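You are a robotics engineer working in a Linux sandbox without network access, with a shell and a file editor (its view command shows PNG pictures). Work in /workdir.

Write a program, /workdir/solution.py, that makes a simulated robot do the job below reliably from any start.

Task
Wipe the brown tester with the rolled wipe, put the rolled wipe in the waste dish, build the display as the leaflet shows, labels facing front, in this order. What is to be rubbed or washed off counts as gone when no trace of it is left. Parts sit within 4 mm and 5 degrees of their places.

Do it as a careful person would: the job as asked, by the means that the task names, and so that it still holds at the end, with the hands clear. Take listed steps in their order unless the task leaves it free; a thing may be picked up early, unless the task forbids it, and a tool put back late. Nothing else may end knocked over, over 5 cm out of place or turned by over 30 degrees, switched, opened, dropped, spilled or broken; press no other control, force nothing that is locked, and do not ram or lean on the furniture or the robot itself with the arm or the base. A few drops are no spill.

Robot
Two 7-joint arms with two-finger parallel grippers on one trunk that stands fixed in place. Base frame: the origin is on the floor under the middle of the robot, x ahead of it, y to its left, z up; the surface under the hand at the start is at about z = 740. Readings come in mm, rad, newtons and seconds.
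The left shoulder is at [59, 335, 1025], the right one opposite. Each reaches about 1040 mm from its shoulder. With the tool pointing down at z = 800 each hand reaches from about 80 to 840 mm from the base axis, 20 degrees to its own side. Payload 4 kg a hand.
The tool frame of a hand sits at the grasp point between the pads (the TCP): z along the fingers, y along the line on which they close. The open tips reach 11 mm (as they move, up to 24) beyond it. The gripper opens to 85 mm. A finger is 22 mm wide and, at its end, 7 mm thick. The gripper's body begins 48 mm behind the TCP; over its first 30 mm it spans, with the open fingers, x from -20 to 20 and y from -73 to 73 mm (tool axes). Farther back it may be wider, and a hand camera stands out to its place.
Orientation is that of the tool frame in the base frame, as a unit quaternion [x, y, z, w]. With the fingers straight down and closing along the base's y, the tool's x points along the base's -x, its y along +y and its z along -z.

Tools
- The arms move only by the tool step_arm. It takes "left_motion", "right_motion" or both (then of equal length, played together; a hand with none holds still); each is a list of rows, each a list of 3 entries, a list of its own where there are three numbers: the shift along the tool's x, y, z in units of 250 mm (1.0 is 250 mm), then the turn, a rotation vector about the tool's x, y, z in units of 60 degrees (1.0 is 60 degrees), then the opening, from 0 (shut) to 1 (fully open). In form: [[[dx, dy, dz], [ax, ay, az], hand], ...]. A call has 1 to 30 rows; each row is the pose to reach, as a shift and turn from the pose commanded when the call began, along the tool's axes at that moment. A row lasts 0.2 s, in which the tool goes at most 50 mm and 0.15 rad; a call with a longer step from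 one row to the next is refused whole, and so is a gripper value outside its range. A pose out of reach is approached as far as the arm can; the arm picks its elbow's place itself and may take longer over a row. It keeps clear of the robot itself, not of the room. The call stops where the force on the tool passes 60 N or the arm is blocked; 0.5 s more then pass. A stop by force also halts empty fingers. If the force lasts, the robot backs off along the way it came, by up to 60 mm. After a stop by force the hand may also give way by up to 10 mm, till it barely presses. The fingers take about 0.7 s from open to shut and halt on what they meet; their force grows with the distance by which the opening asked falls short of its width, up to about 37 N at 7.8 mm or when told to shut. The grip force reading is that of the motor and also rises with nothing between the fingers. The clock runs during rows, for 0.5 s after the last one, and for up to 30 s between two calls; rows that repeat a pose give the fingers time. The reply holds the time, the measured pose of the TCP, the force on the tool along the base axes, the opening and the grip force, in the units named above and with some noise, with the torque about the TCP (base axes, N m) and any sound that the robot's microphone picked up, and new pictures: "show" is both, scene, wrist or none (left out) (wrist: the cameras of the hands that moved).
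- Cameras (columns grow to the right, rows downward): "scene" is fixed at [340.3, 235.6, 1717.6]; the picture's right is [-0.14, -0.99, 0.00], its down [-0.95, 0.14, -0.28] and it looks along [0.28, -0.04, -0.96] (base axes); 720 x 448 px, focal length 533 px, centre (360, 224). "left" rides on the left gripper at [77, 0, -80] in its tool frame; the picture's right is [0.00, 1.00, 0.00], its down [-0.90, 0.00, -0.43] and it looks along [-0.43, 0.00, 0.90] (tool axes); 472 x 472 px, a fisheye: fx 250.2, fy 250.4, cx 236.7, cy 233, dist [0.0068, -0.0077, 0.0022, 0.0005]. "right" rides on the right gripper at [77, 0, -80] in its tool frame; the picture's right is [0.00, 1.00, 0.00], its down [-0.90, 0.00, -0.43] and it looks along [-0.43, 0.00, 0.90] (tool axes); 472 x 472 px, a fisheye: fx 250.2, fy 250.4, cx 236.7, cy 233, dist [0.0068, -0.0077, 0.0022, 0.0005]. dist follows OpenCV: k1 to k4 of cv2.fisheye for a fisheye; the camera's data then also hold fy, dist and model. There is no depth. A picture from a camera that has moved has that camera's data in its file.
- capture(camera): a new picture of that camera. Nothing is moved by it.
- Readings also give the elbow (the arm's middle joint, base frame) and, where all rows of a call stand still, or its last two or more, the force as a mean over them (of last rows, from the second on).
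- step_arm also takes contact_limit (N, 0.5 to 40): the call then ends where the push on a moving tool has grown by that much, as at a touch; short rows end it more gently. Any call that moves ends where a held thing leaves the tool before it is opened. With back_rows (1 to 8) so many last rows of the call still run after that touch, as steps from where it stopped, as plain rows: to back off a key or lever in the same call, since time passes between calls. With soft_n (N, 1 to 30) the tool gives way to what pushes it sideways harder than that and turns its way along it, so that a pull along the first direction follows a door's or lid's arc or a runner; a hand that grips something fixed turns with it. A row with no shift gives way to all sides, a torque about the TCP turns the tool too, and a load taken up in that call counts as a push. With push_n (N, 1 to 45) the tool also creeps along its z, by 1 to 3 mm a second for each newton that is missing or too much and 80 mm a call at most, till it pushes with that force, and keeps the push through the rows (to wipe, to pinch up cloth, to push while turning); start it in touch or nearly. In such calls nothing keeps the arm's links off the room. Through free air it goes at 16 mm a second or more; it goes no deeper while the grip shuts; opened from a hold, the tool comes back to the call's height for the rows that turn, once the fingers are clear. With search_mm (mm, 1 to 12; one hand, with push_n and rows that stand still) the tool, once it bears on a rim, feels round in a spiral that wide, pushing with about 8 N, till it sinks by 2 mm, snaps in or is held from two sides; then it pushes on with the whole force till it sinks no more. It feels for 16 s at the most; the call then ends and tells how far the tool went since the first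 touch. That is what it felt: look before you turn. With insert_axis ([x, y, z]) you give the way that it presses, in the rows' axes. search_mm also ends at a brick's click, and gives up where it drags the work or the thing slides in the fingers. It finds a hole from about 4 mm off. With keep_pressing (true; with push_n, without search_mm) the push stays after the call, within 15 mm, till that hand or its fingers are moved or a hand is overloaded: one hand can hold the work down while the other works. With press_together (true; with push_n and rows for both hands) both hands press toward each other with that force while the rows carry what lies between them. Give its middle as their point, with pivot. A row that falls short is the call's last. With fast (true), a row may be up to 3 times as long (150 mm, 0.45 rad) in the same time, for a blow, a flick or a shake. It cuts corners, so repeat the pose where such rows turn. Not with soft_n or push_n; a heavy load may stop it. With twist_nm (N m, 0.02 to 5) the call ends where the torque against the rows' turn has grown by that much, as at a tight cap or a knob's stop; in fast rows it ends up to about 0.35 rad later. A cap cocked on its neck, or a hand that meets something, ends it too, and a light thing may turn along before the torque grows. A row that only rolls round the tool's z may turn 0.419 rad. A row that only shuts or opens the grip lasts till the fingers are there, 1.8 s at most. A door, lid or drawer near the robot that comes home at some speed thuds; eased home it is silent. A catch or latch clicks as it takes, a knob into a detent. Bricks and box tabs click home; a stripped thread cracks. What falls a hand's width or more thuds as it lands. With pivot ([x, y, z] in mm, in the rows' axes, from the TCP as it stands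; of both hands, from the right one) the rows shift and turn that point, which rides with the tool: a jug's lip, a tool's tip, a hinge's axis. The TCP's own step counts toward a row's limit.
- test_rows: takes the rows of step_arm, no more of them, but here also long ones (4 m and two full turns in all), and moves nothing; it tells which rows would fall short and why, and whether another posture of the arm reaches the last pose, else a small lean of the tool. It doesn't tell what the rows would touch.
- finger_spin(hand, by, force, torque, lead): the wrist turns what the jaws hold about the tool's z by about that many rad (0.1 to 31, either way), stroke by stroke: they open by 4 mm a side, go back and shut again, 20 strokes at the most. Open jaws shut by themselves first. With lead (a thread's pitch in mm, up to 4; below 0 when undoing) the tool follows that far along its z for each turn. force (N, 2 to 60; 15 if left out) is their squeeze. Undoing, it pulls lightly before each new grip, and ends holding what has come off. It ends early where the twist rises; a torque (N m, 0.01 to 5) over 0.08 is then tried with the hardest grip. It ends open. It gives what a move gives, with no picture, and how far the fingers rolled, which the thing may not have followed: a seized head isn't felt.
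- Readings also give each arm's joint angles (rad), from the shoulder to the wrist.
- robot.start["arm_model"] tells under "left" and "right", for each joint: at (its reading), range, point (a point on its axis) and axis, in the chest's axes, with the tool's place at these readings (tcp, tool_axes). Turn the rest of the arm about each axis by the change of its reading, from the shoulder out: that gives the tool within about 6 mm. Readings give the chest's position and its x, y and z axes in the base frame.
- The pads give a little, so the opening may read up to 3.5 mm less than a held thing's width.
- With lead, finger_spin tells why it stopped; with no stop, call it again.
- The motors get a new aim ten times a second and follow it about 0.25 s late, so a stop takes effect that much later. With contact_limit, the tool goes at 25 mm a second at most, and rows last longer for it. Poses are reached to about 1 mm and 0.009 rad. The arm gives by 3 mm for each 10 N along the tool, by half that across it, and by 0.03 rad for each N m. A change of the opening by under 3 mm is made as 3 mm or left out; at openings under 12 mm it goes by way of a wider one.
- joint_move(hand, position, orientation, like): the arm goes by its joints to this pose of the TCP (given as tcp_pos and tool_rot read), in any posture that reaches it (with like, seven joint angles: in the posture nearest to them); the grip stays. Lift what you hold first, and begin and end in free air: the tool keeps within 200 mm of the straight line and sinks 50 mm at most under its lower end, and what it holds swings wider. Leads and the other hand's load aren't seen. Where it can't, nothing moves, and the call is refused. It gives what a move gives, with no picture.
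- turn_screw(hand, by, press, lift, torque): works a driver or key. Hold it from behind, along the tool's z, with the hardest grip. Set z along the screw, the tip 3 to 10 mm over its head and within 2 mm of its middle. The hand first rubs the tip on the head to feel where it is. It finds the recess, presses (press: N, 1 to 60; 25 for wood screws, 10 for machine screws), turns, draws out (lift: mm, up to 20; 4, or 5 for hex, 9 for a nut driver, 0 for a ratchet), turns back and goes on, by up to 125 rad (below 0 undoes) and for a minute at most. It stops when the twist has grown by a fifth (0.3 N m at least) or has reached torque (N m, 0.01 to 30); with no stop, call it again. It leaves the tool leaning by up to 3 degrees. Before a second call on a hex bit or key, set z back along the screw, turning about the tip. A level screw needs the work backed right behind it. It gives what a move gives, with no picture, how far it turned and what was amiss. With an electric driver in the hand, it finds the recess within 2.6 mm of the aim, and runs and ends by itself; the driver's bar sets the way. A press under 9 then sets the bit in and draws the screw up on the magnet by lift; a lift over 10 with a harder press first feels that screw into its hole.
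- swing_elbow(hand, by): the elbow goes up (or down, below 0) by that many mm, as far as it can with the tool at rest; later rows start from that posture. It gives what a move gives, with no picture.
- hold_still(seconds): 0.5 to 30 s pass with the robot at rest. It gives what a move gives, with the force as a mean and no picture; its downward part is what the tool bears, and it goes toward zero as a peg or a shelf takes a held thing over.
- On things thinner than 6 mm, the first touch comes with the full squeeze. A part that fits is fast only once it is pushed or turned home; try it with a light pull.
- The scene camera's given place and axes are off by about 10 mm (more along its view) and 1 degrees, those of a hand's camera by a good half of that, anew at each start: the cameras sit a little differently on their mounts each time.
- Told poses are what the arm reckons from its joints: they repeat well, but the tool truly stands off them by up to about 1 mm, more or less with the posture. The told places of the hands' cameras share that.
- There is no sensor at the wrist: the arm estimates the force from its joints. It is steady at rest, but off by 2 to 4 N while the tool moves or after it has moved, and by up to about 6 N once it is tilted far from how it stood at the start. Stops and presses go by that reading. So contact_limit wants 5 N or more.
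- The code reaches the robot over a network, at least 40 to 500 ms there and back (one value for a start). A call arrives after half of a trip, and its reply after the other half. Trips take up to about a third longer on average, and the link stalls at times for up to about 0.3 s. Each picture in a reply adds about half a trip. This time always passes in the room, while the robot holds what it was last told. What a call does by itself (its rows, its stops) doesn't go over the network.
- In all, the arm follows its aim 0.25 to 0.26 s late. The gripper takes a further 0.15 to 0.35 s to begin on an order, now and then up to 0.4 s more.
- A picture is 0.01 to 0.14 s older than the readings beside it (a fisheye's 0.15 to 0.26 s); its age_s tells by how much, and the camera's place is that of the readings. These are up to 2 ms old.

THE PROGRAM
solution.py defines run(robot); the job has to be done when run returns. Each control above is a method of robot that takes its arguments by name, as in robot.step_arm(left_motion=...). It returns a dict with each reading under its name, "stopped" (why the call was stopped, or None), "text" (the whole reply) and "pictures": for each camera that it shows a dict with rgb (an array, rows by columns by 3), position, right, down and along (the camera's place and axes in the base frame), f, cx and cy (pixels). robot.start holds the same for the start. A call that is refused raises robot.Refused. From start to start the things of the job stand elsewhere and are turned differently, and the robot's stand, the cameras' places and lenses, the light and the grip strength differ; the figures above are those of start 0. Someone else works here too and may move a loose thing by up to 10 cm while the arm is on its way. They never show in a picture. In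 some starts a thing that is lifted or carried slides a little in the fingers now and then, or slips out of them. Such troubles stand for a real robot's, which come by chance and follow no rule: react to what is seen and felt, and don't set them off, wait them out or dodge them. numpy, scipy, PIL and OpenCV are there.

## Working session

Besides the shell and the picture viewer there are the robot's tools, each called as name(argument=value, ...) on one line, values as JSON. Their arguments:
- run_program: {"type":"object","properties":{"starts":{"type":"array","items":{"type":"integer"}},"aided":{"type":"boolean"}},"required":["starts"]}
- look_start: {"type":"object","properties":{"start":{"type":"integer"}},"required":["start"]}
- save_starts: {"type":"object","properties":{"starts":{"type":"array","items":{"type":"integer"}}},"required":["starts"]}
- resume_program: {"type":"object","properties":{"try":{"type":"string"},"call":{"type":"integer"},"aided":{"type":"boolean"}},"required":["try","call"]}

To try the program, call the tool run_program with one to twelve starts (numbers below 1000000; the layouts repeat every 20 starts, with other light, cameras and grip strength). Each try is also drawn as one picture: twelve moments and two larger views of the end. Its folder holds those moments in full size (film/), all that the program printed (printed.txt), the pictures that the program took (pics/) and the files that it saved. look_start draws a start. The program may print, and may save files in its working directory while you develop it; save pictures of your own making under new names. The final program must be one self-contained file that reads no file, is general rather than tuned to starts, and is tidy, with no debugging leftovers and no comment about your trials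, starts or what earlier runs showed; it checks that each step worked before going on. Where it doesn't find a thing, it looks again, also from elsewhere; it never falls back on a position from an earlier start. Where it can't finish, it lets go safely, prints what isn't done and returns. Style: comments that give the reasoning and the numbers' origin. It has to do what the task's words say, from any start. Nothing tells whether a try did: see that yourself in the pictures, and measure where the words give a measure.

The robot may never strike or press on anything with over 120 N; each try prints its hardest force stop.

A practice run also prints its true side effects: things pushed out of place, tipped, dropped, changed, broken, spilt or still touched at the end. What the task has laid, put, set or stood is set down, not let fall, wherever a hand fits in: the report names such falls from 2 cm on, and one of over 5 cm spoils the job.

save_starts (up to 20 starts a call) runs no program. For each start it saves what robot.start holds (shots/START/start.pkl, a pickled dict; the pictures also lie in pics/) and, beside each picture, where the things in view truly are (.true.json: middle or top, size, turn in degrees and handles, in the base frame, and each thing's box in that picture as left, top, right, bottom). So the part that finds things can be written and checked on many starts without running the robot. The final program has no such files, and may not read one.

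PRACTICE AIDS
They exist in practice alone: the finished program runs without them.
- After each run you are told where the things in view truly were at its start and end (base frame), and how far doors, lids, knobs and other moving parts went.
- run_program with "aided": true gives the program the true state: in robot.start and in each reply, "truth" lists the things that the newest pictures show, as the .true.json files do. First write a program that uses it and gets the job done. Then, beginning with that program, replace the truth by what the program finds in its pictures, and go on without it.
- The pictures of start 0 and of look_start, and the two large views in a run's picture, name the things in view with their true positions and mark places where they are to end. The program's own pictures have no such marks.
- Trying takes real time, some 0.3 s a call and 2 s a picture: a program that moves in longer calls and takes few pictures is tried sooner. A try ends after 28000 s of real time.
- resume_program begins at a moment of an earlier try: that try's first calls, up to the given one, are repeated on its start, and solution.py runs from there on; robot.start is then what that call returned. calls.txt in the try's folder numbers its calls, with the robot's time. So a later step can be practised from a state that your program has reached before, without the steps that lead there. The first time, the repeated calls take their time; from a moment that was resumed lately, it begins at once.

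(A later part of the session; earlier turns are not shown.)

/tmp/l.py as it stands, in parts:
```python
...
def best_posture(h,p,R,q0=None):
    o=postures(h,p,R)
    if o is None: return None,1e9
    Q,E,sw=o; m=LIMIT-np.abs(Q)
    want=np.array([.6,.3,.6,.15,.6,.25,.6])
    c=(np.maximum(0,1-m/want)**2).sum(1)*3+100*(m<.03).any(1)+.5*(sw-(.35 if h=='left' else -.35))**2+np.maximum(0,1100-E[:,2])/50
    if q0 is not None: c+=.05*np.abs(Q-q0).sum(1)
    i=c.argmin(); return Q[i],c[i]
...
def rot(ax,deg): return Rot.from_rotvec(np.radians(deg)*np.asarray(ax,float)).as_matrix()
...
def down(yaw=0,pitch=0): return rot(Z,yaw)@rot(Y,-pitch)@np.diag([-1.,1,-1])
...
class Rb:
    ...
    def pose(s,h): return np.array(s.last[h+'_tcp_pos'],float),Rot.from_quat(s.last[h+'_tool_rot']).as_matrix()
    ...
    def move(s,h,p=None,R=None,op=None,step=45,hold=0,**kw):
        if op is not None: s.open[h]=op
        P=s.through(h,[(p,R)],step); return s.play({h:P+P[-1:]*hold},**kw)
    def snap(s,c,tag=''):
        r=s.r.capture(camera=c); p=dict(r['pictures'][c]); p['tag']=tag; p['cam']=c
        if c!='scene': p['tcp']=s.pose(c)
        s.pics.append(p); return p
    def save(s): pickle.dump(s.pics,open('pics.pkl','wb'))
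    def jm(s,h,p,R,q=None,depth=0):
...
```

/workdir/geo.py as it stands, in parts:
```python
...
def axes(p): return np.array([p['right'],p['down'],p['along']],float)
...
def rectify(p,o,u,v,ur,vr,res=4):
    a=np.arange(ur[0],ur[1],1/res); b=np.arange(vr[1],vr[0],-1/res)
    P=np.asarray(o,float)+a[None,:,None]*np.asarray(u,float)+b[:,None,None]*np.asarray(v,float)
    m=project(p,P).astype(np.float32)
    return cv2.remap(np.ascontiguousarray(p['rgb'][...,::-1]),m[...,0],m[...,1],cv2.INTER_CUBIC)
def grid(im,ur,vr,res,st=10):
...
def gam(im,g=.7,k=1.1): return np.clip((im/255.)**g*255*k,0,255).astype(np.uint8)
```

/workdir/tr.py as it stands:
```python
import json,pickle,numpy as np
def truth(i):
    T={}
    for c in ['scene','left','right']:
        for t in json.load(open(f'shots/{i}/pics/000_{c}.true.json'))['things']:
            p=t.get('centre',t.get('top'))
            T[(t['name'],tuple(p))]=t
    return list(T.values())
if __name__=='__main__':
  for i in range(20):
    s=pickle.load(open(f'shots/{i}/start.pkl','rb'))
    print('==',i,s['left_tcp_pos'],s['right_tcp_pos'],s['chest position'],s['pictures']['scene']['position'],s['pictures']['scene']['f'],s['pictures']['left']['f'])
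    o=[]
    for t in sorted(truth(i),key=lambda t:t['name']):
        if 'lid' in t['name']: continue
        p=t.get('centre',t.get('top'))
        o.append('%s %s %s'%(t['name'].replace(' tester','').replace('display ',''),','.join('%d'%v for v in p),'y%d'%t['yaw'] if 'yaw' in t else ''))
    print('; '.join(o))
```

View /workdir/v/c.png

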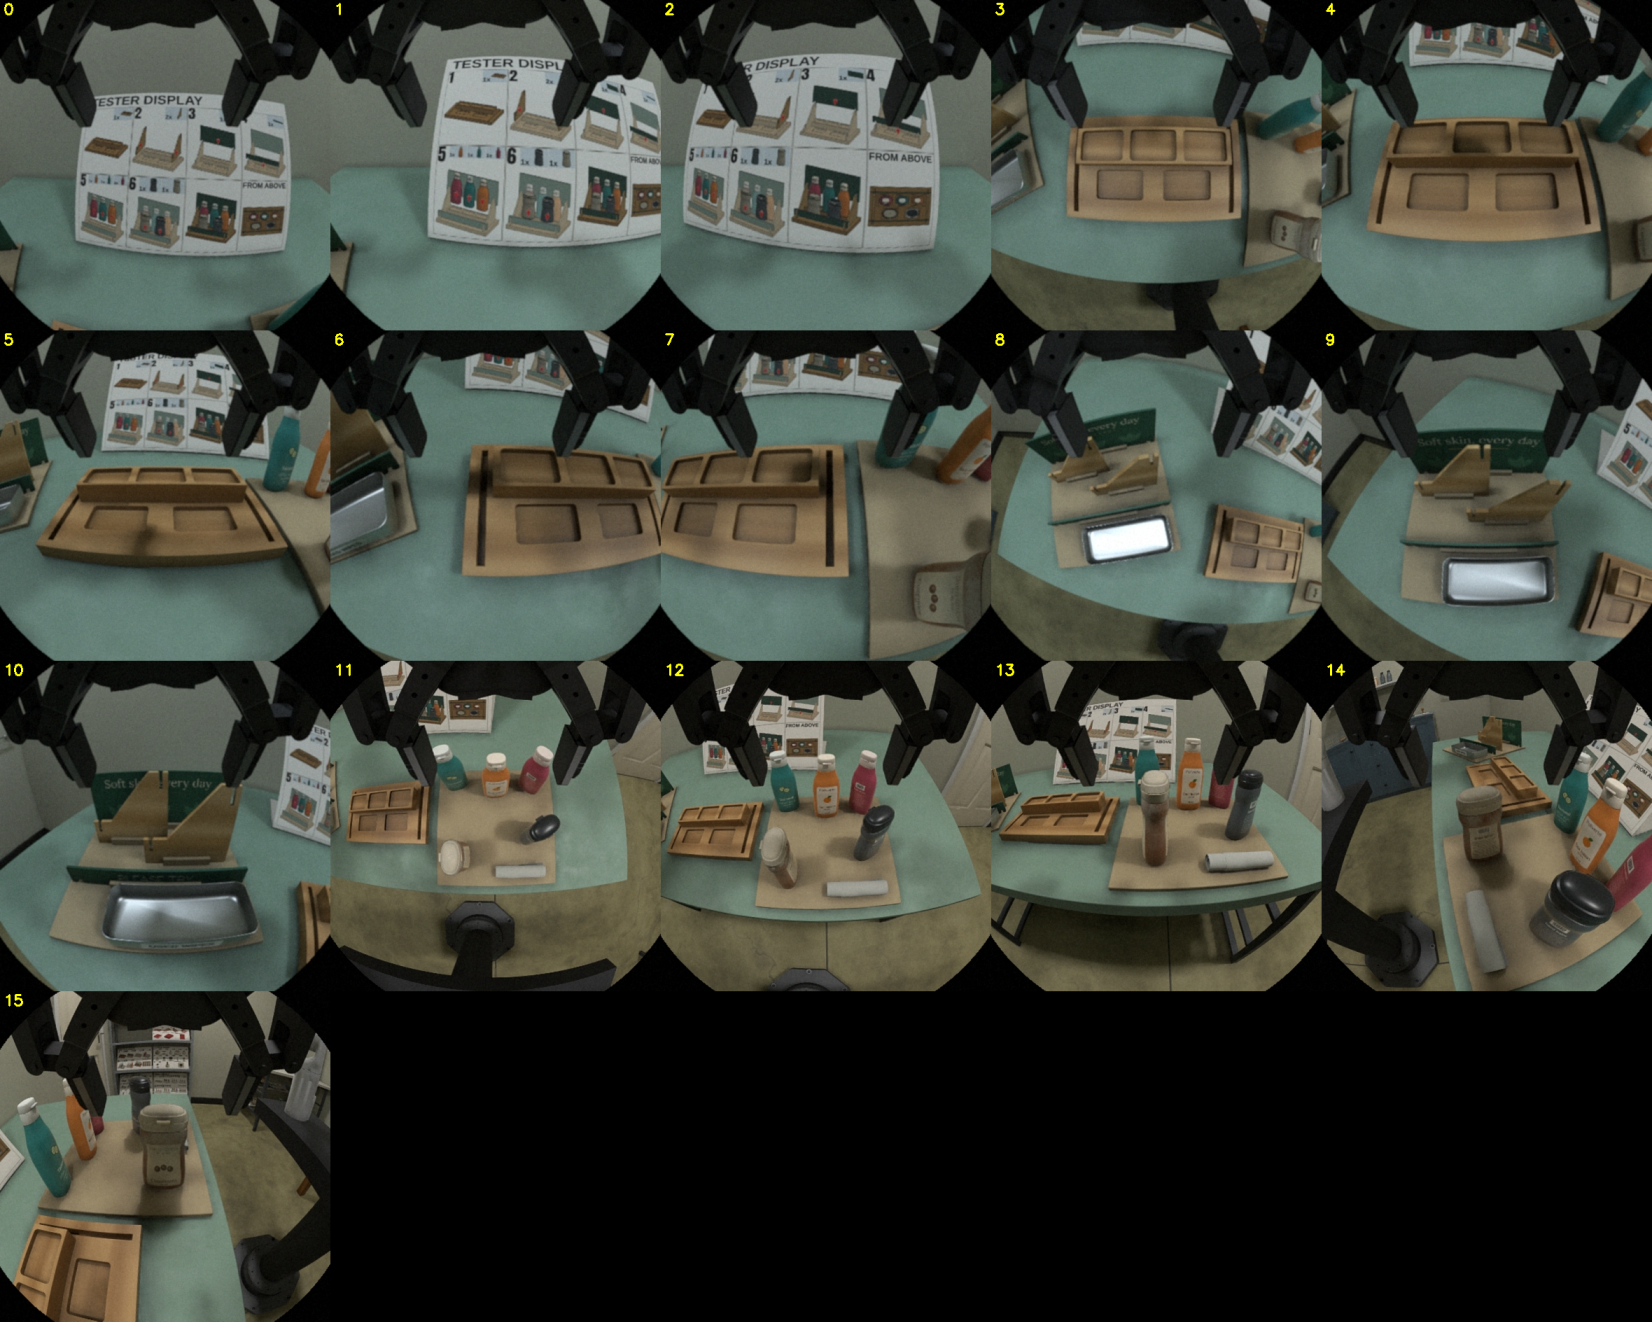

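```bash
cd /workdir && cat > ba.py <<'E'
# feature-based hand-eye calibration (development only)
from geo import *
from scipy.optimize import least_squares
def rays(p,uv):
    m=(np.asarray(uv,float)-[p['cx'],p['cy']])/[p['f'],p['fy']]; r=np.linalg.norm(m,axis=-1)+1e-9; k=p['dist']; t=r.copy()
    for _ in range(5): t2=t*t; t=r/(1+t2*(k[0]+t2*(k[1]+t2*(k[2]+t2*k[3]))))
    return np.concatenate([m*(np.sin(t)/r)[...,None],np.cos(t)[...,None]],-1)
def fixed(p,d):
    A=axes(p); q=dict(p); q['position']=p['position']+d[:3]@A; q['right'],q['down'],q['along']=Rot.from_rotvec(d[3:]/200).as_matrix().T@A; return q
def calib(P):
    sift=cv2.SIFT_create(contrastThreshold=.015,enable_precise_upscale=True); K=[]
    for p in P:
        g=cv2.cvtColor(p['rgb'],cv2.COLOR_RGB2GRAY); m=np.zeros_like(g); cv2.circle(m,(236,236),250,255,-1); m[cv2.dilate((cv2.blur(g,(9,9))<35).astype(np.uint8),np.ones((7,7)))>0]=0
        k,d=sift.detectAndCompute(g,m); K.append((rays(p,[x.pt for x in k]),d))
    M=[]
    for i in range(len(P)):
        for j in range(i):
            if np.linalg.norm(P[i]['position']-P[j]['position'])<30: continue
            m=[(a.queryIdx,a.trainIdx) for a,b in cv2.BFMatcher().knnMatch(K[i][1],K[j][1],k=2) if a.distance<.7*b.distance]
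            if len(m)>5: m=np.array(m); M.append((i,j,K[i][0][m[:,0]],K[j][0][m[:,1]]))
    def res(d):
        Q=[fixed(p,d) for p in P]; o=[]
        for i,j,a,b in M:
            a=a@axes(Q[i]); b=b@axes(Q[j]); t=Q[j]['position']-Q[i]['position']; t/=np.linalg.norm(t)
            na=np.cross(t,a); nb=np.cross(t,b); o.append(250*(na*b).sum(1)/np.sqrt((na**2).sum(1)+(nb**2).sum(1)))
        return np.concatenate(o+[d/10])
    d=np.zeros(6)
    for s in(3,1,.4): r=least_squares(res,d,loss='cauchy',f_scale=s); d=r.x
    e=np.abs(res(d)); print('n',len(e),'inl',(e<1).sum(),'med',np.median(e[e<2]).round(2),'d',d.round(2),'sd',np.sqrt(np.diag(np.linalg.inv(r.jac.T@r.jac))).round(2)*.4)
    return d
if __name__=='__main__':
    P=pickle.load(open('runs/003_start0/pics.pkl','rb'))
    d=calib(P[:11]); e=calib(P[11:16]); pickle.dump([fixed(p,d) for p in P[:11]]+[fixed(p,e) for p in P[11:16]],open('v/p3.pkl','wb'))
E
python ba.py; cat > /tmp/c.py <<'E'
import sys; sys.path.insert(0,'/workdir')
from geo import *; from mos import mos
P=pickle.load(open('v/p3.pkl','rb'))
ims=[grid(gam(rectify(P[i],[625,170,z],[0,-1,0],[1,0,0],(-135,135),(-85,85),3)),(-135,135),(-85,85),3) for i,z in[(3,764),(3,786),(6,764),(7,764),(4,764),(4,786)]]
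mos(ims,2,'v/c.png')
E
python /tmp/c.py
```

```text
n 2500 inl 1451 med 0.25 d [-5.41 -2.87  9.27 -2.72  1.08 -0.43] sd [0.604 0.288 0.184 0.104 0.084 0.036]
n 278 inl 121 med 0.19 d [ 0.98 -8.11 -2.77 -0.59 -0.91  2.48] sd [0.676 0.592 1.404 0.308 0.592 0.58 ]
```

View /workdir/v/c.png

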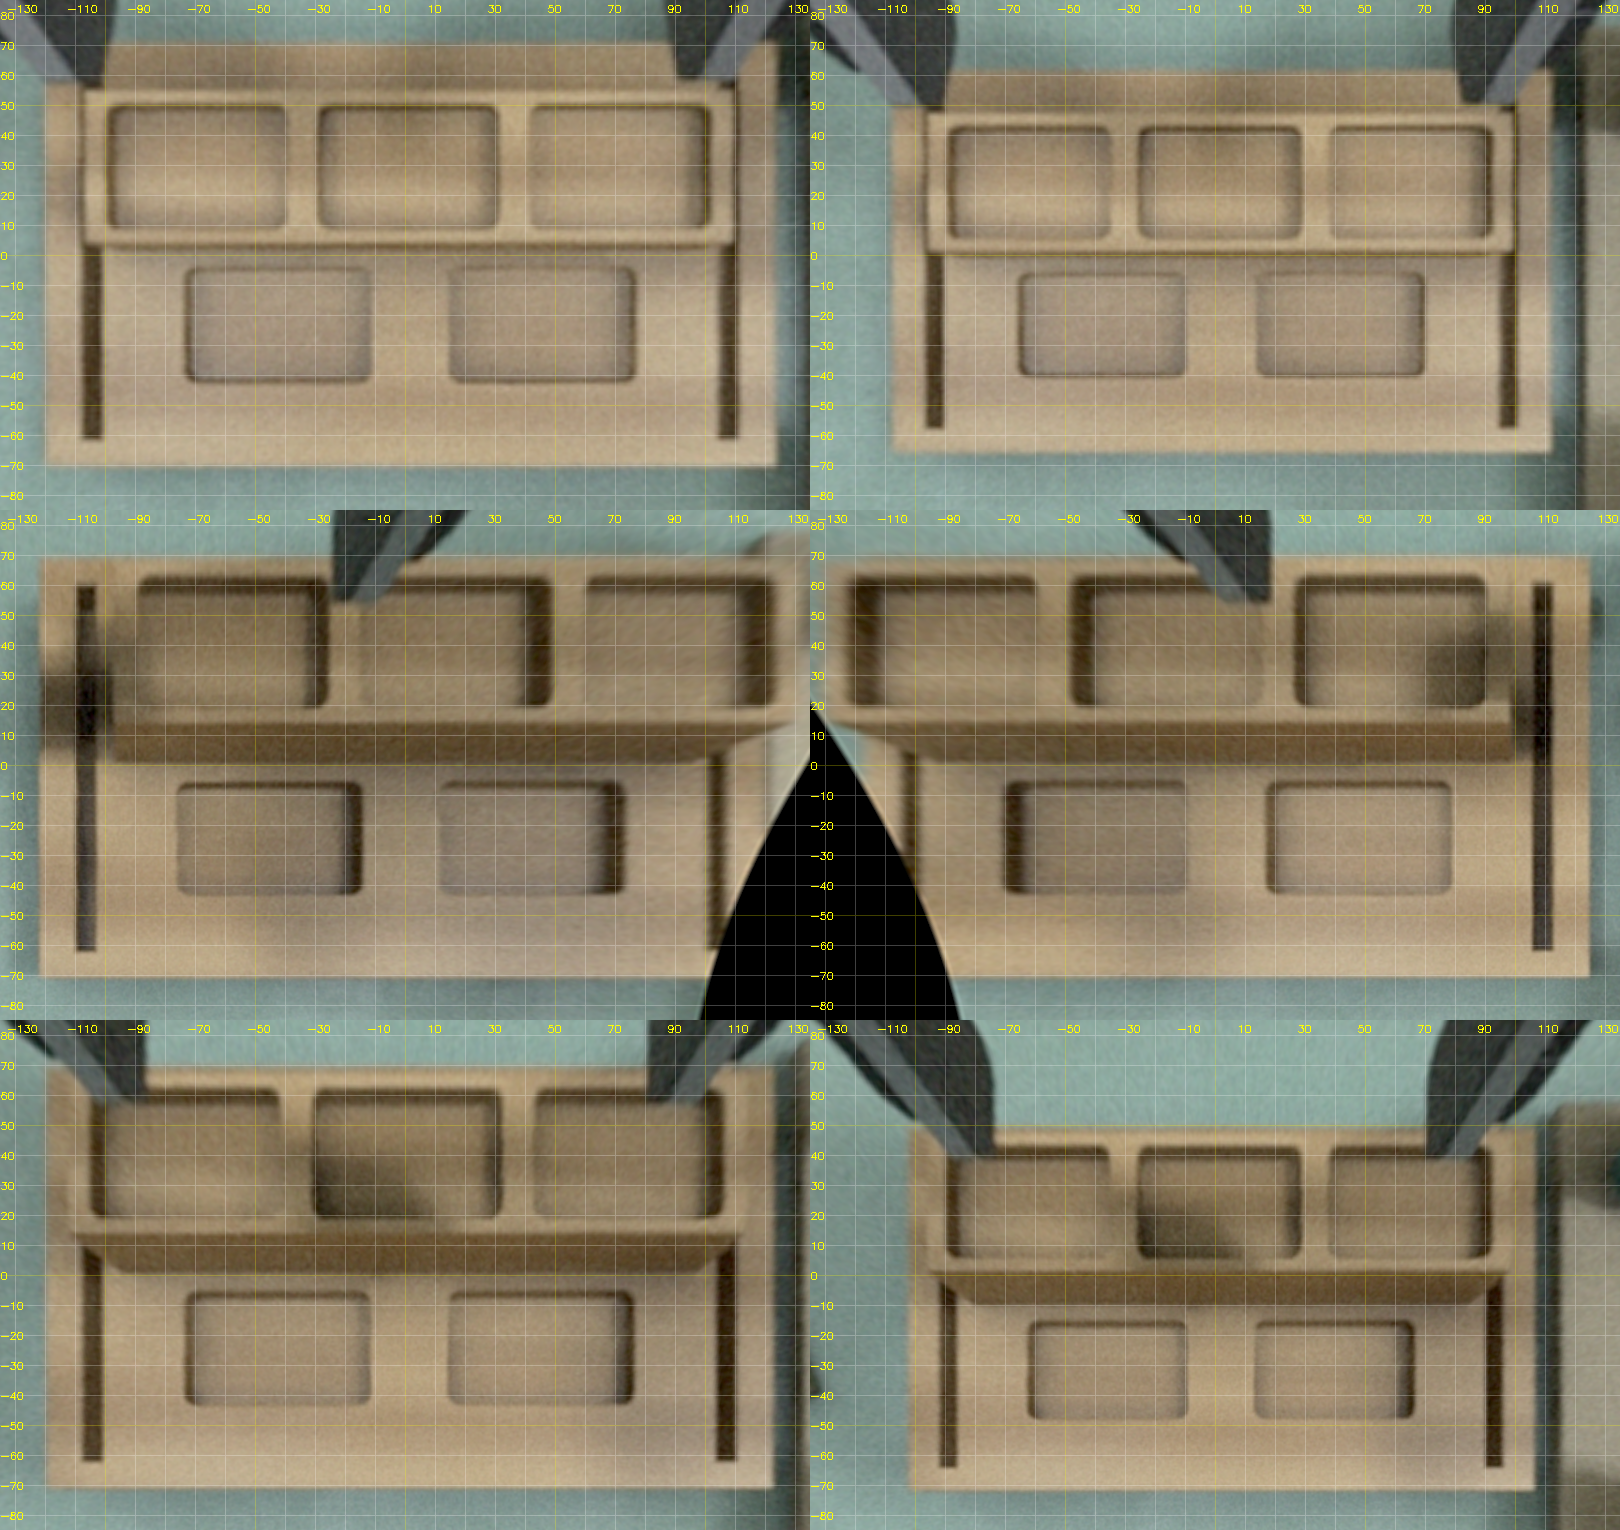

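```bash
cd /workdir && cat > /tmp/t.py <<'E'
import sys; sys.path.insert(0,'/workdir')
from tr import *
for i in range(20):
    T=truth(i); g=lambda n:[t for t in T if t['name']==n]
    h=g('header card')[0]; a=np.radians(h['yaw']); u=np.array([np.cos(a),np.sin(a)]); v=np.array([-u[1],u[0]]); o=np.array(h['centre'][:2])
    f=lambda t:'(%d,%d,%d)'%((np.array(t.get('centre',t.get('top'))[:2])-o)@u,(np.array(t.get('centre',t.get('top'))[:2])-o)@v,t['yaw']-h['yaw'])
    w=g('rolled wipe'); 
    print(i,o,h['yaw'],*[f(t) for n in('side cheek','front rail','display dish') for t in g(n)[:2]],'B',[t['centre'][:2] for t in g('display base')][:1],'W',w[0]['centre'][:2] if w else '', *['%s%d,%d,%d'%(c[0],*t['centre'][:2],t['yaw']) for c in('brown','grey','pink','teal','orange') for t in g(c+' tester')[:1]])
for t in truth(0):
    if 'tester' not in t['name'] or 'pink' in t['name']: print({k:v for k,v in t.items() if k!='box'})
E
python /tmp/t.py | sed 's/\.0//g'; cat > /tmp/c.py <<'E'
import sys; sys.path.insert(0,'/workdir')
from geo import *; from mos import mos
P=pickle.load(open('v/p3.pkl','rb')); a=np.radians(-66); u=[np.cos(a),np.sin(a),0]
ims=[grid(gam(rectify(P[i],c,u,[0,0,1],(-135,135),(-10,135),3),.6),(-135,135),(-10,135),3) for i,c in[(10,[689,480,748]),(10,[696,582,748]),(9,[689,480,748]),(9,[696,582,748]),(10,[757,559,748]),(10,[628,502,748])]]
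mos(ims,2,'v/c.png')
E
python /tmp/c.py
```

```text
0 [757. 559.] -66 (-45,-46,0) (44,-94,0) (0,-141,0) (30,-195,0) B [[625, 170]] W [497, -156] b528,-33,179 g572,-178,122 p681,-176,52 t688,-17,-78 o668,-102,-85
1 [721. 510.] -83 (-45,-46,0) (44,-94,0) (0,-141,0) (30,-195,0) B [] W [506, -200] b549,-64,-93 g600,-221,-76 p700,-219,-95 t697,-40,93 o674,-136,-81
2 [745. 392.] -75 (-45,-45,0) (44,-94,0) (0,-141,0) (28,-195,0) B [] W [565, -316] b613,-182,-95 g657,-340,-78 p765,-357,-154 t753,-173,-76 o735,-258,-83
3 [735. 338.] -91 (-45,-45,0) (45,-93,0) (0,-141,0) (30,-194,0) B [] W [527, -314] b575,-180,-96 g619,-339,-79 p719,-342,-98 t715,-172,-77 o697,-258,-84
4 [751. 337.] -88 (-45,-46,0) (43,-94,0) (0,-141,0) (28,-195,0) B [] W [550, -322] b603,-208,-50 g641,-350,-80 p741,-356,-99 t743,-186,-78 o722,-271,-85
5 [725. 505.] -91 (-45,-45,0) (44,-93,0) (0,-141,0) (30,-194,0) B [] W [561, -118] b624,10,-102 g649,-153,-85 p748,-168,-104 t764,1,-83 o723,-91,-167
6 [746. 290.] -103 (-45,-46,0) (44,-94,0) (-1,-140,0) (28,-195,0) B [] W [524, -355] b575,-203,71 g618,-373,-74 p718,-368,-93 t701,-199,-72 o678,-281,-8
7 [708. 325.] -95 (-45,-46,0) (44,-94,0) (0,-140,0) (29,-195,0) B [] W [508, -334] b549,-198,-92 g601,-354,-75 p702,-351,-94 t685,-200,102 o667,-283,-22
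8 [724. 335.] -86 (-44,-46,0) (45,-93,0) (1,-140,0) (31,-194,0) B [[625, 20]] W [532, -332] b559,-195,-114 g626,-349,-73 p735,-344,18 t724,-171,46 o697,-260,-78
9 [757. 401.] -111 (-44,-45,0) (45,-93,0) (0,-141,0) (29,-195,0) B [] W [552, -206] b624,-83,-106 g638,-247,-89 p736,-268,-108 t763,-100,-87 o730,-181,-94
10 [764. 458.] -92 (-45,-45,0) (44,-93,0) (0,-141,0) (29,-195,0) B [] W [521, -203] b586,-76,-103 g626,-242,42 p707,-256,-105 t742,-91,50 o697,-169,-91
11 [758. 407.] -88 (-45,-45,0) (44,-93,0) (0,-141,0) (28,-195,0) B [[625, 70]] W [568, -284] b600,-155,-61 g660,-306,-77 p760,-306,-96 t751,-136,-75 o736,-222,-82
12 [743. 381.] -84 (-45,-46,0) (45,-94,0) (0,-141,0) (30,-195,0) B [[625, 70]] W [568, -304] b594,-164,-86 g663,-314,-69 p750,-325,151 t731,-133,-67 o727,-220,-74
13 [736. 500.] -95 (-45,-46,0) (44,-94,0) (0,-140,0) (29,-195,0) B [] W [548, -161] b615,-36,-104 g651,-186,-162 p721,-203,172 t755,-49,-85 o724,-130,-92
14 [746. 375.] -83 (-44,-45,0) (44,-95,0) (-1,-141,0) (28,-195,0) B [[625, 20]] W [542, -307] b608,-180,-103 g630,-344,-86 p718,-372,72 t747,-190,-84 o705,-260,-31
15 [757. 440.] -94 (-44,-46,0) (45,-94,0) (0,-141,0) (30,-195,0) B [] W [515, -179] b561,-44,-95 g621,-190,-166 p708,-203,-97 t717,-32,165 o684,-119,-83
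16 [729. 393.] -92 (-45,-46,0) (44,-94,0) (0,-141,0) (29,-195,0) B [[625, 120]] W [531, -218] b609,-86,-75 g633,-264,-46 p722,-259,7 t736,-101,-84 o707,-184,-91
17 [745. 321.] -105 (-44,-45,0) (44,-93,0) (0,-140,0) (29,-195,0) B [[625, 20]] W [545, -314] b598,-181,-98 g636,-342,-81 p736,-348,-100 t753,-168,-102 o717,-262,-86
18 [756. 376.] -87 (-45,-45,0) (45,-93,0) (0,-141,0) (29,-194,0) B [[625, 20]] W [534, -314] b604,-190,-105 g640,-348,-88 p719,-374,-107 t743,-205,-86 o711,-287,-93
19 [709. 299.] -97 (-45,-45,0) (43,-94,0) (0,-141,0) (28,-194,0) B [[625, 20]] W [543, -317] b595,-184,-97 g645,-324,-83 p734,-349,-99 t738,-165,150 o715,-264,-85
{'name': 'rolled wipe', 'centre': [497, -156, 757], 'corners': [[485, -101, 756], [483, -201, 756], [513, -200, 753], [509, -101, 756]], 'top_z': 768, 'own_corners': [[496, -103, 764], [491, -123, 762], [506, -126, 749], [508, -101, 752]], 'lies_open': 0.11}
{'name': 'display dish', 'top': [591, 452, 752], 'size': [154, 64], 'yaw': -66}
{'name': 'side cheek', 'centre': [696, 582, 810], 'size': [124, 6, 125], 'yaw': -66, 'tilt': 0, 'foot_top_z': [748, 873]}
{'name': 'side cheek', 'centre': [689, 480, 810], 'size': [124, 6, 125], 'yaw': -66, 'tilt': 0, 'foot_top_z': [748, 873]}
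{'name': 'header card', 'centre': [757, 559, 805], 'size': [244, 4, 115], 'yaw': -66, 'tilt': 3, 'foot_top_z': [748, 863]}
{'name': 'front rail', 'centre': [628, 502, 764], 'size': [244, 4, 32], 'yaw': -66, 'tilt': 0, 'foot_top_z': [748, 780]}
{'name': 'pink tester', 'centre': [681, -176, 816], 'size': [51, 33, 135], 'yaw': 52, 'tilt': 0, 'foot_top_z': [748, 883]}
{'name': 'display base', 'centre': [625, 170, 763], 'size': [248, 144, 46], 'yaw': -90, 'tilt': 0, 'foot_top_z': [740, 786]}
{'name': "pink tester's flip lid", 'centre': [682, -177, 887], 'handles': [[690, -183, 882]], 'moves': 'turns', 'axis': [-0.62, -0.79, 0], 'pivot': [673, -170, 881], 'now': -0, 'shut_open': [0, 150]}
```

View /workdir/v/c.png

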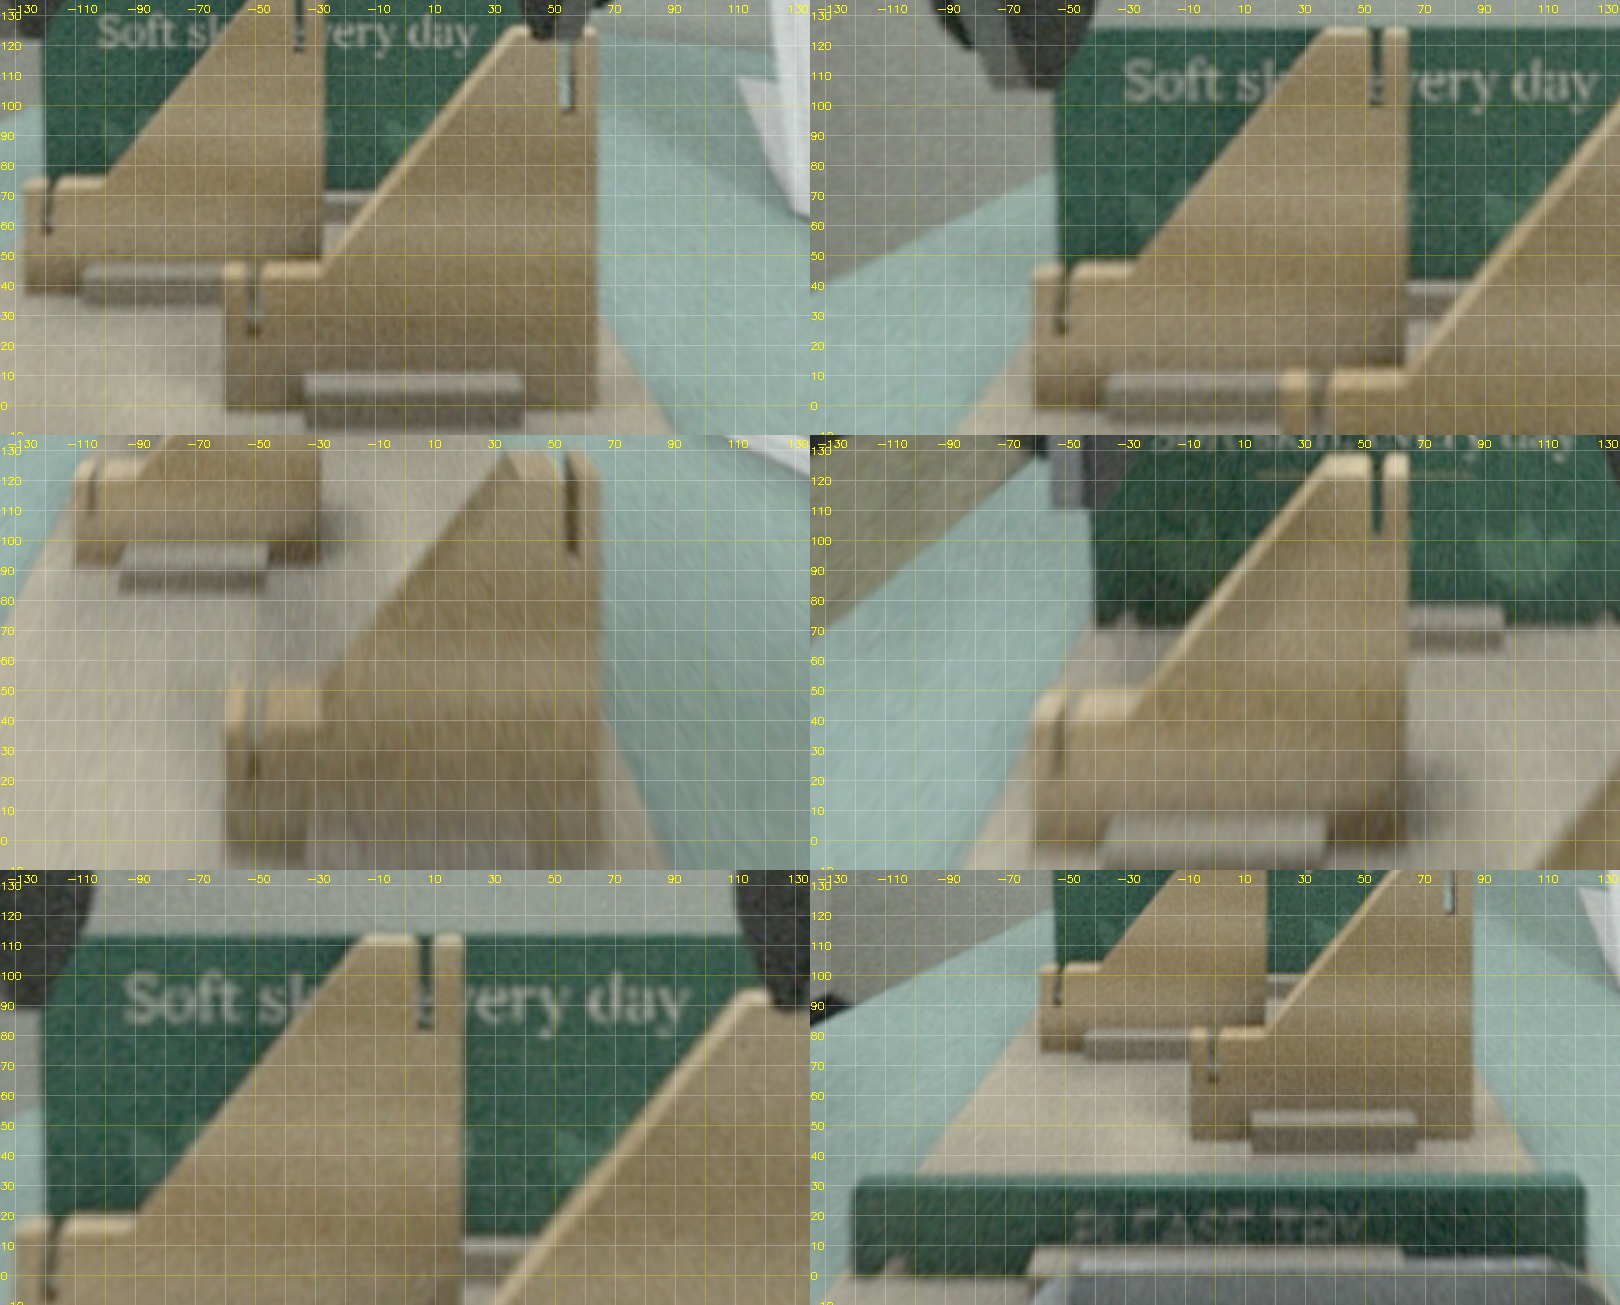

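```bash
cd /workdir && cp exp.py exp_wipe.py && cat > exp.py <<'E'
def run(robot):
    b=Rb(robot)
    try: go(b,robot)
    finally: b.save()
def go(b,robot):
    L='left'; u=rot(Z,-66)@X; v=rot(Z,-66)@Y; B=np.array([625,170,0.])
    def exact(p,R):
        b.move(L,p,R,hold=1); q,Q=b.pose(L); e=Rot.from_matrix(R@Q.T).as_rotvec(); print('  err',(q-p).round(1),(e*1000).round(1))
    def pick(p,R):
        b.open[L]=24; b.move(L); b.jm(L,p+Z*130-X*30,R); b.snap(L); b.move(L,p+Z*40); b.snap(L); b.move(L,p,step=20,hold=1); r=b.move(L,op=0); print('grip',r['left_opening'],r['left_ft_force'],(b.pose(L)[0]-p).round(1))
        b.move(L,p-R[:,2]*30,step=15); b.snap(L); b.move(L,p+Z*150-X*40,step=35)
    def probe(p,R,offs,depth):
        for o in offs:
            q=p+np.array([o[0],o[1],0.]); exact(q+Z*(depth+4),R)
            r=b.move(L,q-Z*6,step=6,contact_limit=8); print(' off',o,'z',(b.pose(L)[0]-q).round(1),r['left_ft_force'],[l for l in r['text'].split('\n') if 'sound' in l or 'hear' in l])
            if o!=offs[-1]: b.move(L,q+Z*(depth+4),R,step=15)
        r=b.move(L,b.pose(L)[0]-Z*12,step=2,contact_limit=22); print(' push',(b.pose(L)[0]-q).round(1),r['left_ft_force'],r['text'][-200:]); b.snap('right')
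        b.move(L,b.pose(L)[0]+Z*3); b.move(L,op=24); b.move(L,p+Z*90); b.snap(L); b.snap('right')
    b.jm('right',[500,-60,960],down(55,25))
    for c,s in [([689,480],-1),([696,582],1)]:
        pick(np.array(c+[748+98.])+u*20,down(-66)); p=B+[20,108*s,748+98]; b.move(L,p+Z*150,down(0)); b.move(L,p+Z*45); b.snap('right'); b.snap(L)
        probe(p,down(0),[(0,2),(0,-2),(0,3.5),(2,0),(-2,0),(3.5,0),(0,0)] if s<0 else [(0,0)],14)
    R=rot(u,4)@down(-66); pick(np.array([757,559,748.])-R[:,2]*112,R); p=B+[54,0,748+95+112]; b.move(L,p+Z*70,down(-90)); b.snap('right'); b.snap(L)
    probe(p,down(-90),[(0,2),(0,-2),(2,0),(-2,0),(3.5,0),(0,0)],32)
    b.move(L,[560,400,1050]); pick(np.array([628,502,748+38.]),down(-66)); p=B+[-52,0,748+23+38]; b.move(L,p+Z*190-X*60,down(-90)); b.move(L,p+Z*60); b.snap('right'); b.snap(L)
    probe(p,down(-90),[(0,2),(0,-2),(2,0),(-2,0),(3.5,0),(0,0)],24)
    b.move(L,[450,400,1000]); 
    for p,R in [([500,170,900],down(0,35)),([540,170,1000],down(0,0)),([600,-20,960],down(80,30))]: b.jm('right',p,R); b.snap('right')
E
cat kin.py lib1.py exp.py > solution.py; python - <<'E'
exec(open('/tmp/l.py').read())
u=rot(Z,-66)@X; R=rot(u,4)@down(-66); print(R[:,2],best_posture('left',np.array([757,559,748.])-R[:,2]*112,R),best_posture('left',np.array([757,559,748.])-R[:,2]*112+Z*150-X*40,R))
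print(best_posture('left',[689,480,850],down(-66)),best_posture('left',[645,62,850],down(0)),best_posture('left',[679,170,1025],down(-90)),best_posture('left',[645,62,1000],down(0)))
E
```

```text
[ 0.06372571  0.02837251 -0.99756405] (array([-0.37570703,  1.19056435, -0.36918174,  0.44675413,  0.35589561,
        1.46292574, -1.77165836]), np.float64(4.363177386494824e-07)) (array([-0.37609381,  1.03208768, -0.37303972,  0.30671234,  0.33985139,
        1.75217612, -1.72503343]), np.float64(4.363177386494824e-07))
(array([-0.38156496,  1.00055033, -0.40904047,  0.92709785,  0.35783929,
        1.27261779, -1.94740565]), np.float64(4.363177386494824e-07)) (array([ 0.22671676,  1.02631187, -0.56717888,  0.92510058,  0.4967136 ,
        1.30309114,  2.4537641 ]), np.float64(0.009617761860945477)) (array([ 0.16758453,  0.91688314, -0.39839985,  0.51272739,  0.31785478,
        1.74285465, -1.93276293]), np.float64(4.363177386494824e-07)) (array([ 0.26311219,  0.96348358, -0.7140614 ,  0.57420644,  0.57437622,
        1.71334314,  2.51088703]), np.float64(0.06569838977419198))
```

```bash
cd /workdir && sed -i 's/+u\*20,down(-66))/+u*20,down(114))/; s/p+Z\*150,down(0))/p+Z*150,down(180))/; s/probe(p,down(0)/probe(p,down(180)/' exp.py && cat kin.py lib1.py exp.py > solution.py
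```

```text
(no output)
```

run_program(starts=[40])

```text
start 40: the program crashed; ended at 194 s after 144 calls; force stops 0; side effects: none; picture: runs/015_start40/film.png
truly, at the start (base frame, mm): rolled wipe middle [497.0, -156.0, 757.0], its own corners [[495.0, -104.0, 764.0], [491.0, -124.0, 762.0], [506.0, -127.0, 749.0], [508.0, -101.0, 752.0]], 11% lying open; brown tester middle [528.0, -33.0, 801.0], turned 179.0 degrees; display dish top [591.0, 452.0, 752.0], turned -66.0 degrees; side cheek middle [696.0, 581.0, 810.0], turned -66.0 degrees; side cheek middle [689.0, 480.0, 810.0], turned -66.0 degrees; header card middle [757.0, 559.0, 805.0], turned -66.0 degrees; front rail middle [628.0, 502.0, 764.0], turned -66.0 degrees; pink tester middle [681.0, -176.0, 816.0], turned 52.0 degrees; teal tester middle [688.0, -17.0, 816.0], turned -78.0 degrees; orange tester middle [668.0, -103.0, 816.0], turned -85.0 degrees; grey tester middle [572.0, -178.0, 801.0], turned 122.0 degrees; brown tester's flip lid middle [528.0, -33.0, 858.0], turned to -0.0 degrees (shut 0.0, open 150.0); grey tester's flip lid middle [572.0, -178.0, 858.0], turned to -0.0 degrees (shut 0.0, open 150.0); waste dish middle [591.0, 452.0, 762.0], turned -66.0 degrees; display base middle [625.0, 170.0, 763.0], turned -90.0 degrees; orange tester's flip lid middle [667.0, -103.0, 887.0], turned to -0.0 degrees (shut 0.0, open 150.0)
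truly, at the end (base frame, mm): rolled wipe middle [497.0, -156.0, 757.0], its own corners [[495.0, -104.0, 764.0], [491.0, -124.0, 762.0], [506.0, -127.0, 749.0], [508.0, -101.0, 752.0]], 11% lying open; brown tester middle [528.0, -33.0, 801.0], turned 179.0 degrees; display dish top [586.0, 450.0, 752.0], turned -65.0 degrees; side cheek middle [627.0, 274.0, 813.0], turned 0.0 degrees; side cheek middle [624.0, 59.0, 817.0], turned 0.0 degrees; header card middle [682.0, 165.0, 897.0], turned -90.0 degrees; front rail middle [574.0, 169.0, 802.0], turned -90.0 degrees; pink tester middle [681.0, -176.0, 816.0], turned 52.0 degrees; teal tester middle [688.0, -17.0, 816.0], turned -78.0 degrees; orange tester middle [668.0, -103.0, 816.0], turned -85.0 degrees; grey tester middle [572.0, -178.0, 801.0], turned 122.0 degrees; display base middle [625.0, 170.0, 763.0], turned -90.0 degrees; brown tester's flip lid middle [528.0, -33.0, 858.0], turned to -0.0 degrees (shut 0.0, open 150.0); teal tester's flip lid middle [687.0, -18.0, 887.0], turned to -0.0 degrees (shut 0.0, open 150.0); waste dish middle [586.0, 450.0, 762.0], turned -65.0 degrees; orange tester's flip lid middle [667.0, -103.0, 887.0], turned to -0.0 degrees (shut 0.0, open 150.0)
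truly, parts that move: brown tester's flip lid turns from 0 (shut) to 150 (open) degrees: -0 at the start, -0 to -0 on the way, -0 at the end; grey tester's flip lid turns from 0 (shut) to 150 (open) degrees: -0 at the start, -0 to -0 on the way, -0 at the end; orange tester's flip lid turns from 0 (shut) to 150 (open) degrees: -0 at the start, -0 to -0 on the way, -0 at the end; teal tester's flip lid turns from 0 (shut) to 150 (open) degrees: -0 at the start, -0 to -0 on the way, -0 at the end; pink tester's flip lid turns from 0 (shut) to 150 (open) degrees: -0 at the start, -0 to -0 on the way, -0 at the end
001, 1.0]]
grip 3.8 [-1.5, -1.9, -0.2] [ 0.2 -0.1 -0.3]
  err [ 0.3 -0.2  0.9] [ 7.1  1.4 -1.4]
! left stopped in row 5 (left hand): the force on the tool changed by as much as was asked; the commanded p
 off (0, 2) z [-0.1 -0.4 14.3] [0.3, 1.0, 0.4] []
  err [0.2 0.8 0.3] [-4.2  7.1  0. ]
! left stopped in row 5 (left hand): the force on the tool changed by as much as was asked; the commanded p
 off (0, -2) z [ 0.6  1.1 14. ] [1.5, -2.1, 3.6] []
  err [-0.1  0.  -0.3] [11.3 -2.8  0. ]
! left stopped in row 4 (left hand): the force on the tool changed by as much as was asked; the commanded p
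 off (2, 0) z [-1.   0.2 16.3] [-0.6, 1.3, -0.7] []
  err [ 0.7 -0.7  0. ] [1.4 1.4 5.7]
! left stopped in row 5 (left hand): the force on the tool changed by as much as was asked; the commanded p
 off (-2, 0) z [ 0.8 -0.1 13.3] [-0.8, -2.3, 2.6] []
  err [-0.9 -0.5 -0.4] [ 0.  -2.8 -5.7]
! left stopped in row 4 (left hand): the force on the tool changed by as much as was asked; the commanded p
 off (3.5, 0) z [-1.   0.2 13. ] [-0.9, -0.8, 2.3] []
  err [ 1.1 -1.1 -0.5] [2.8 2.8 7.1]
! left stopped in row 4 (left hand): the force on the tool changed by as much as was asked; the commanded p
 off (0, 0) z [ 0.7  0.1 13.1] [0.0, 1.0, 3.3] []
 push [ 1.   0.1 12.7] [-4.9, 4.9, 21.2] elbow: [198.1, -288.9, 1419.8]
left joints allow a turn about the tool's z of: [5.76, -1.92]
chest position: [-0.5, -0.0, 1024.7]
chest axes: [[1.0, 0.0, 0.0005], [0.0, 1.0, 0.0], [-0.0005, 0.0, 1.0]]
Traceback (most recent call last):
  File "solution.py", line 90, in run
    try: go(b,robot)
         ~~^^^^^^^^^
  File "solution.py", line 115, in go
    for p,R in [([500,170,900],down(0,35)),([540,170,1000],down(0,0)),([600,-20,960],down(80,30))]: b.jm('right',p,R); b.snap('right')
                                                                                                    ~~~~^^^^^^^^^^^^^
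  File "solution.py", line 81, in jm
    r=s.upd(s.r.joint_move(hand=h,position=[float(v) for v in p],orientation=[float(v) for v in Rot.from_matrix(R).as_quat()],like=[float(v) for v in q]))
                                                                                                                                                      ^
TypeError: 'NoneType' object is not iterable
```

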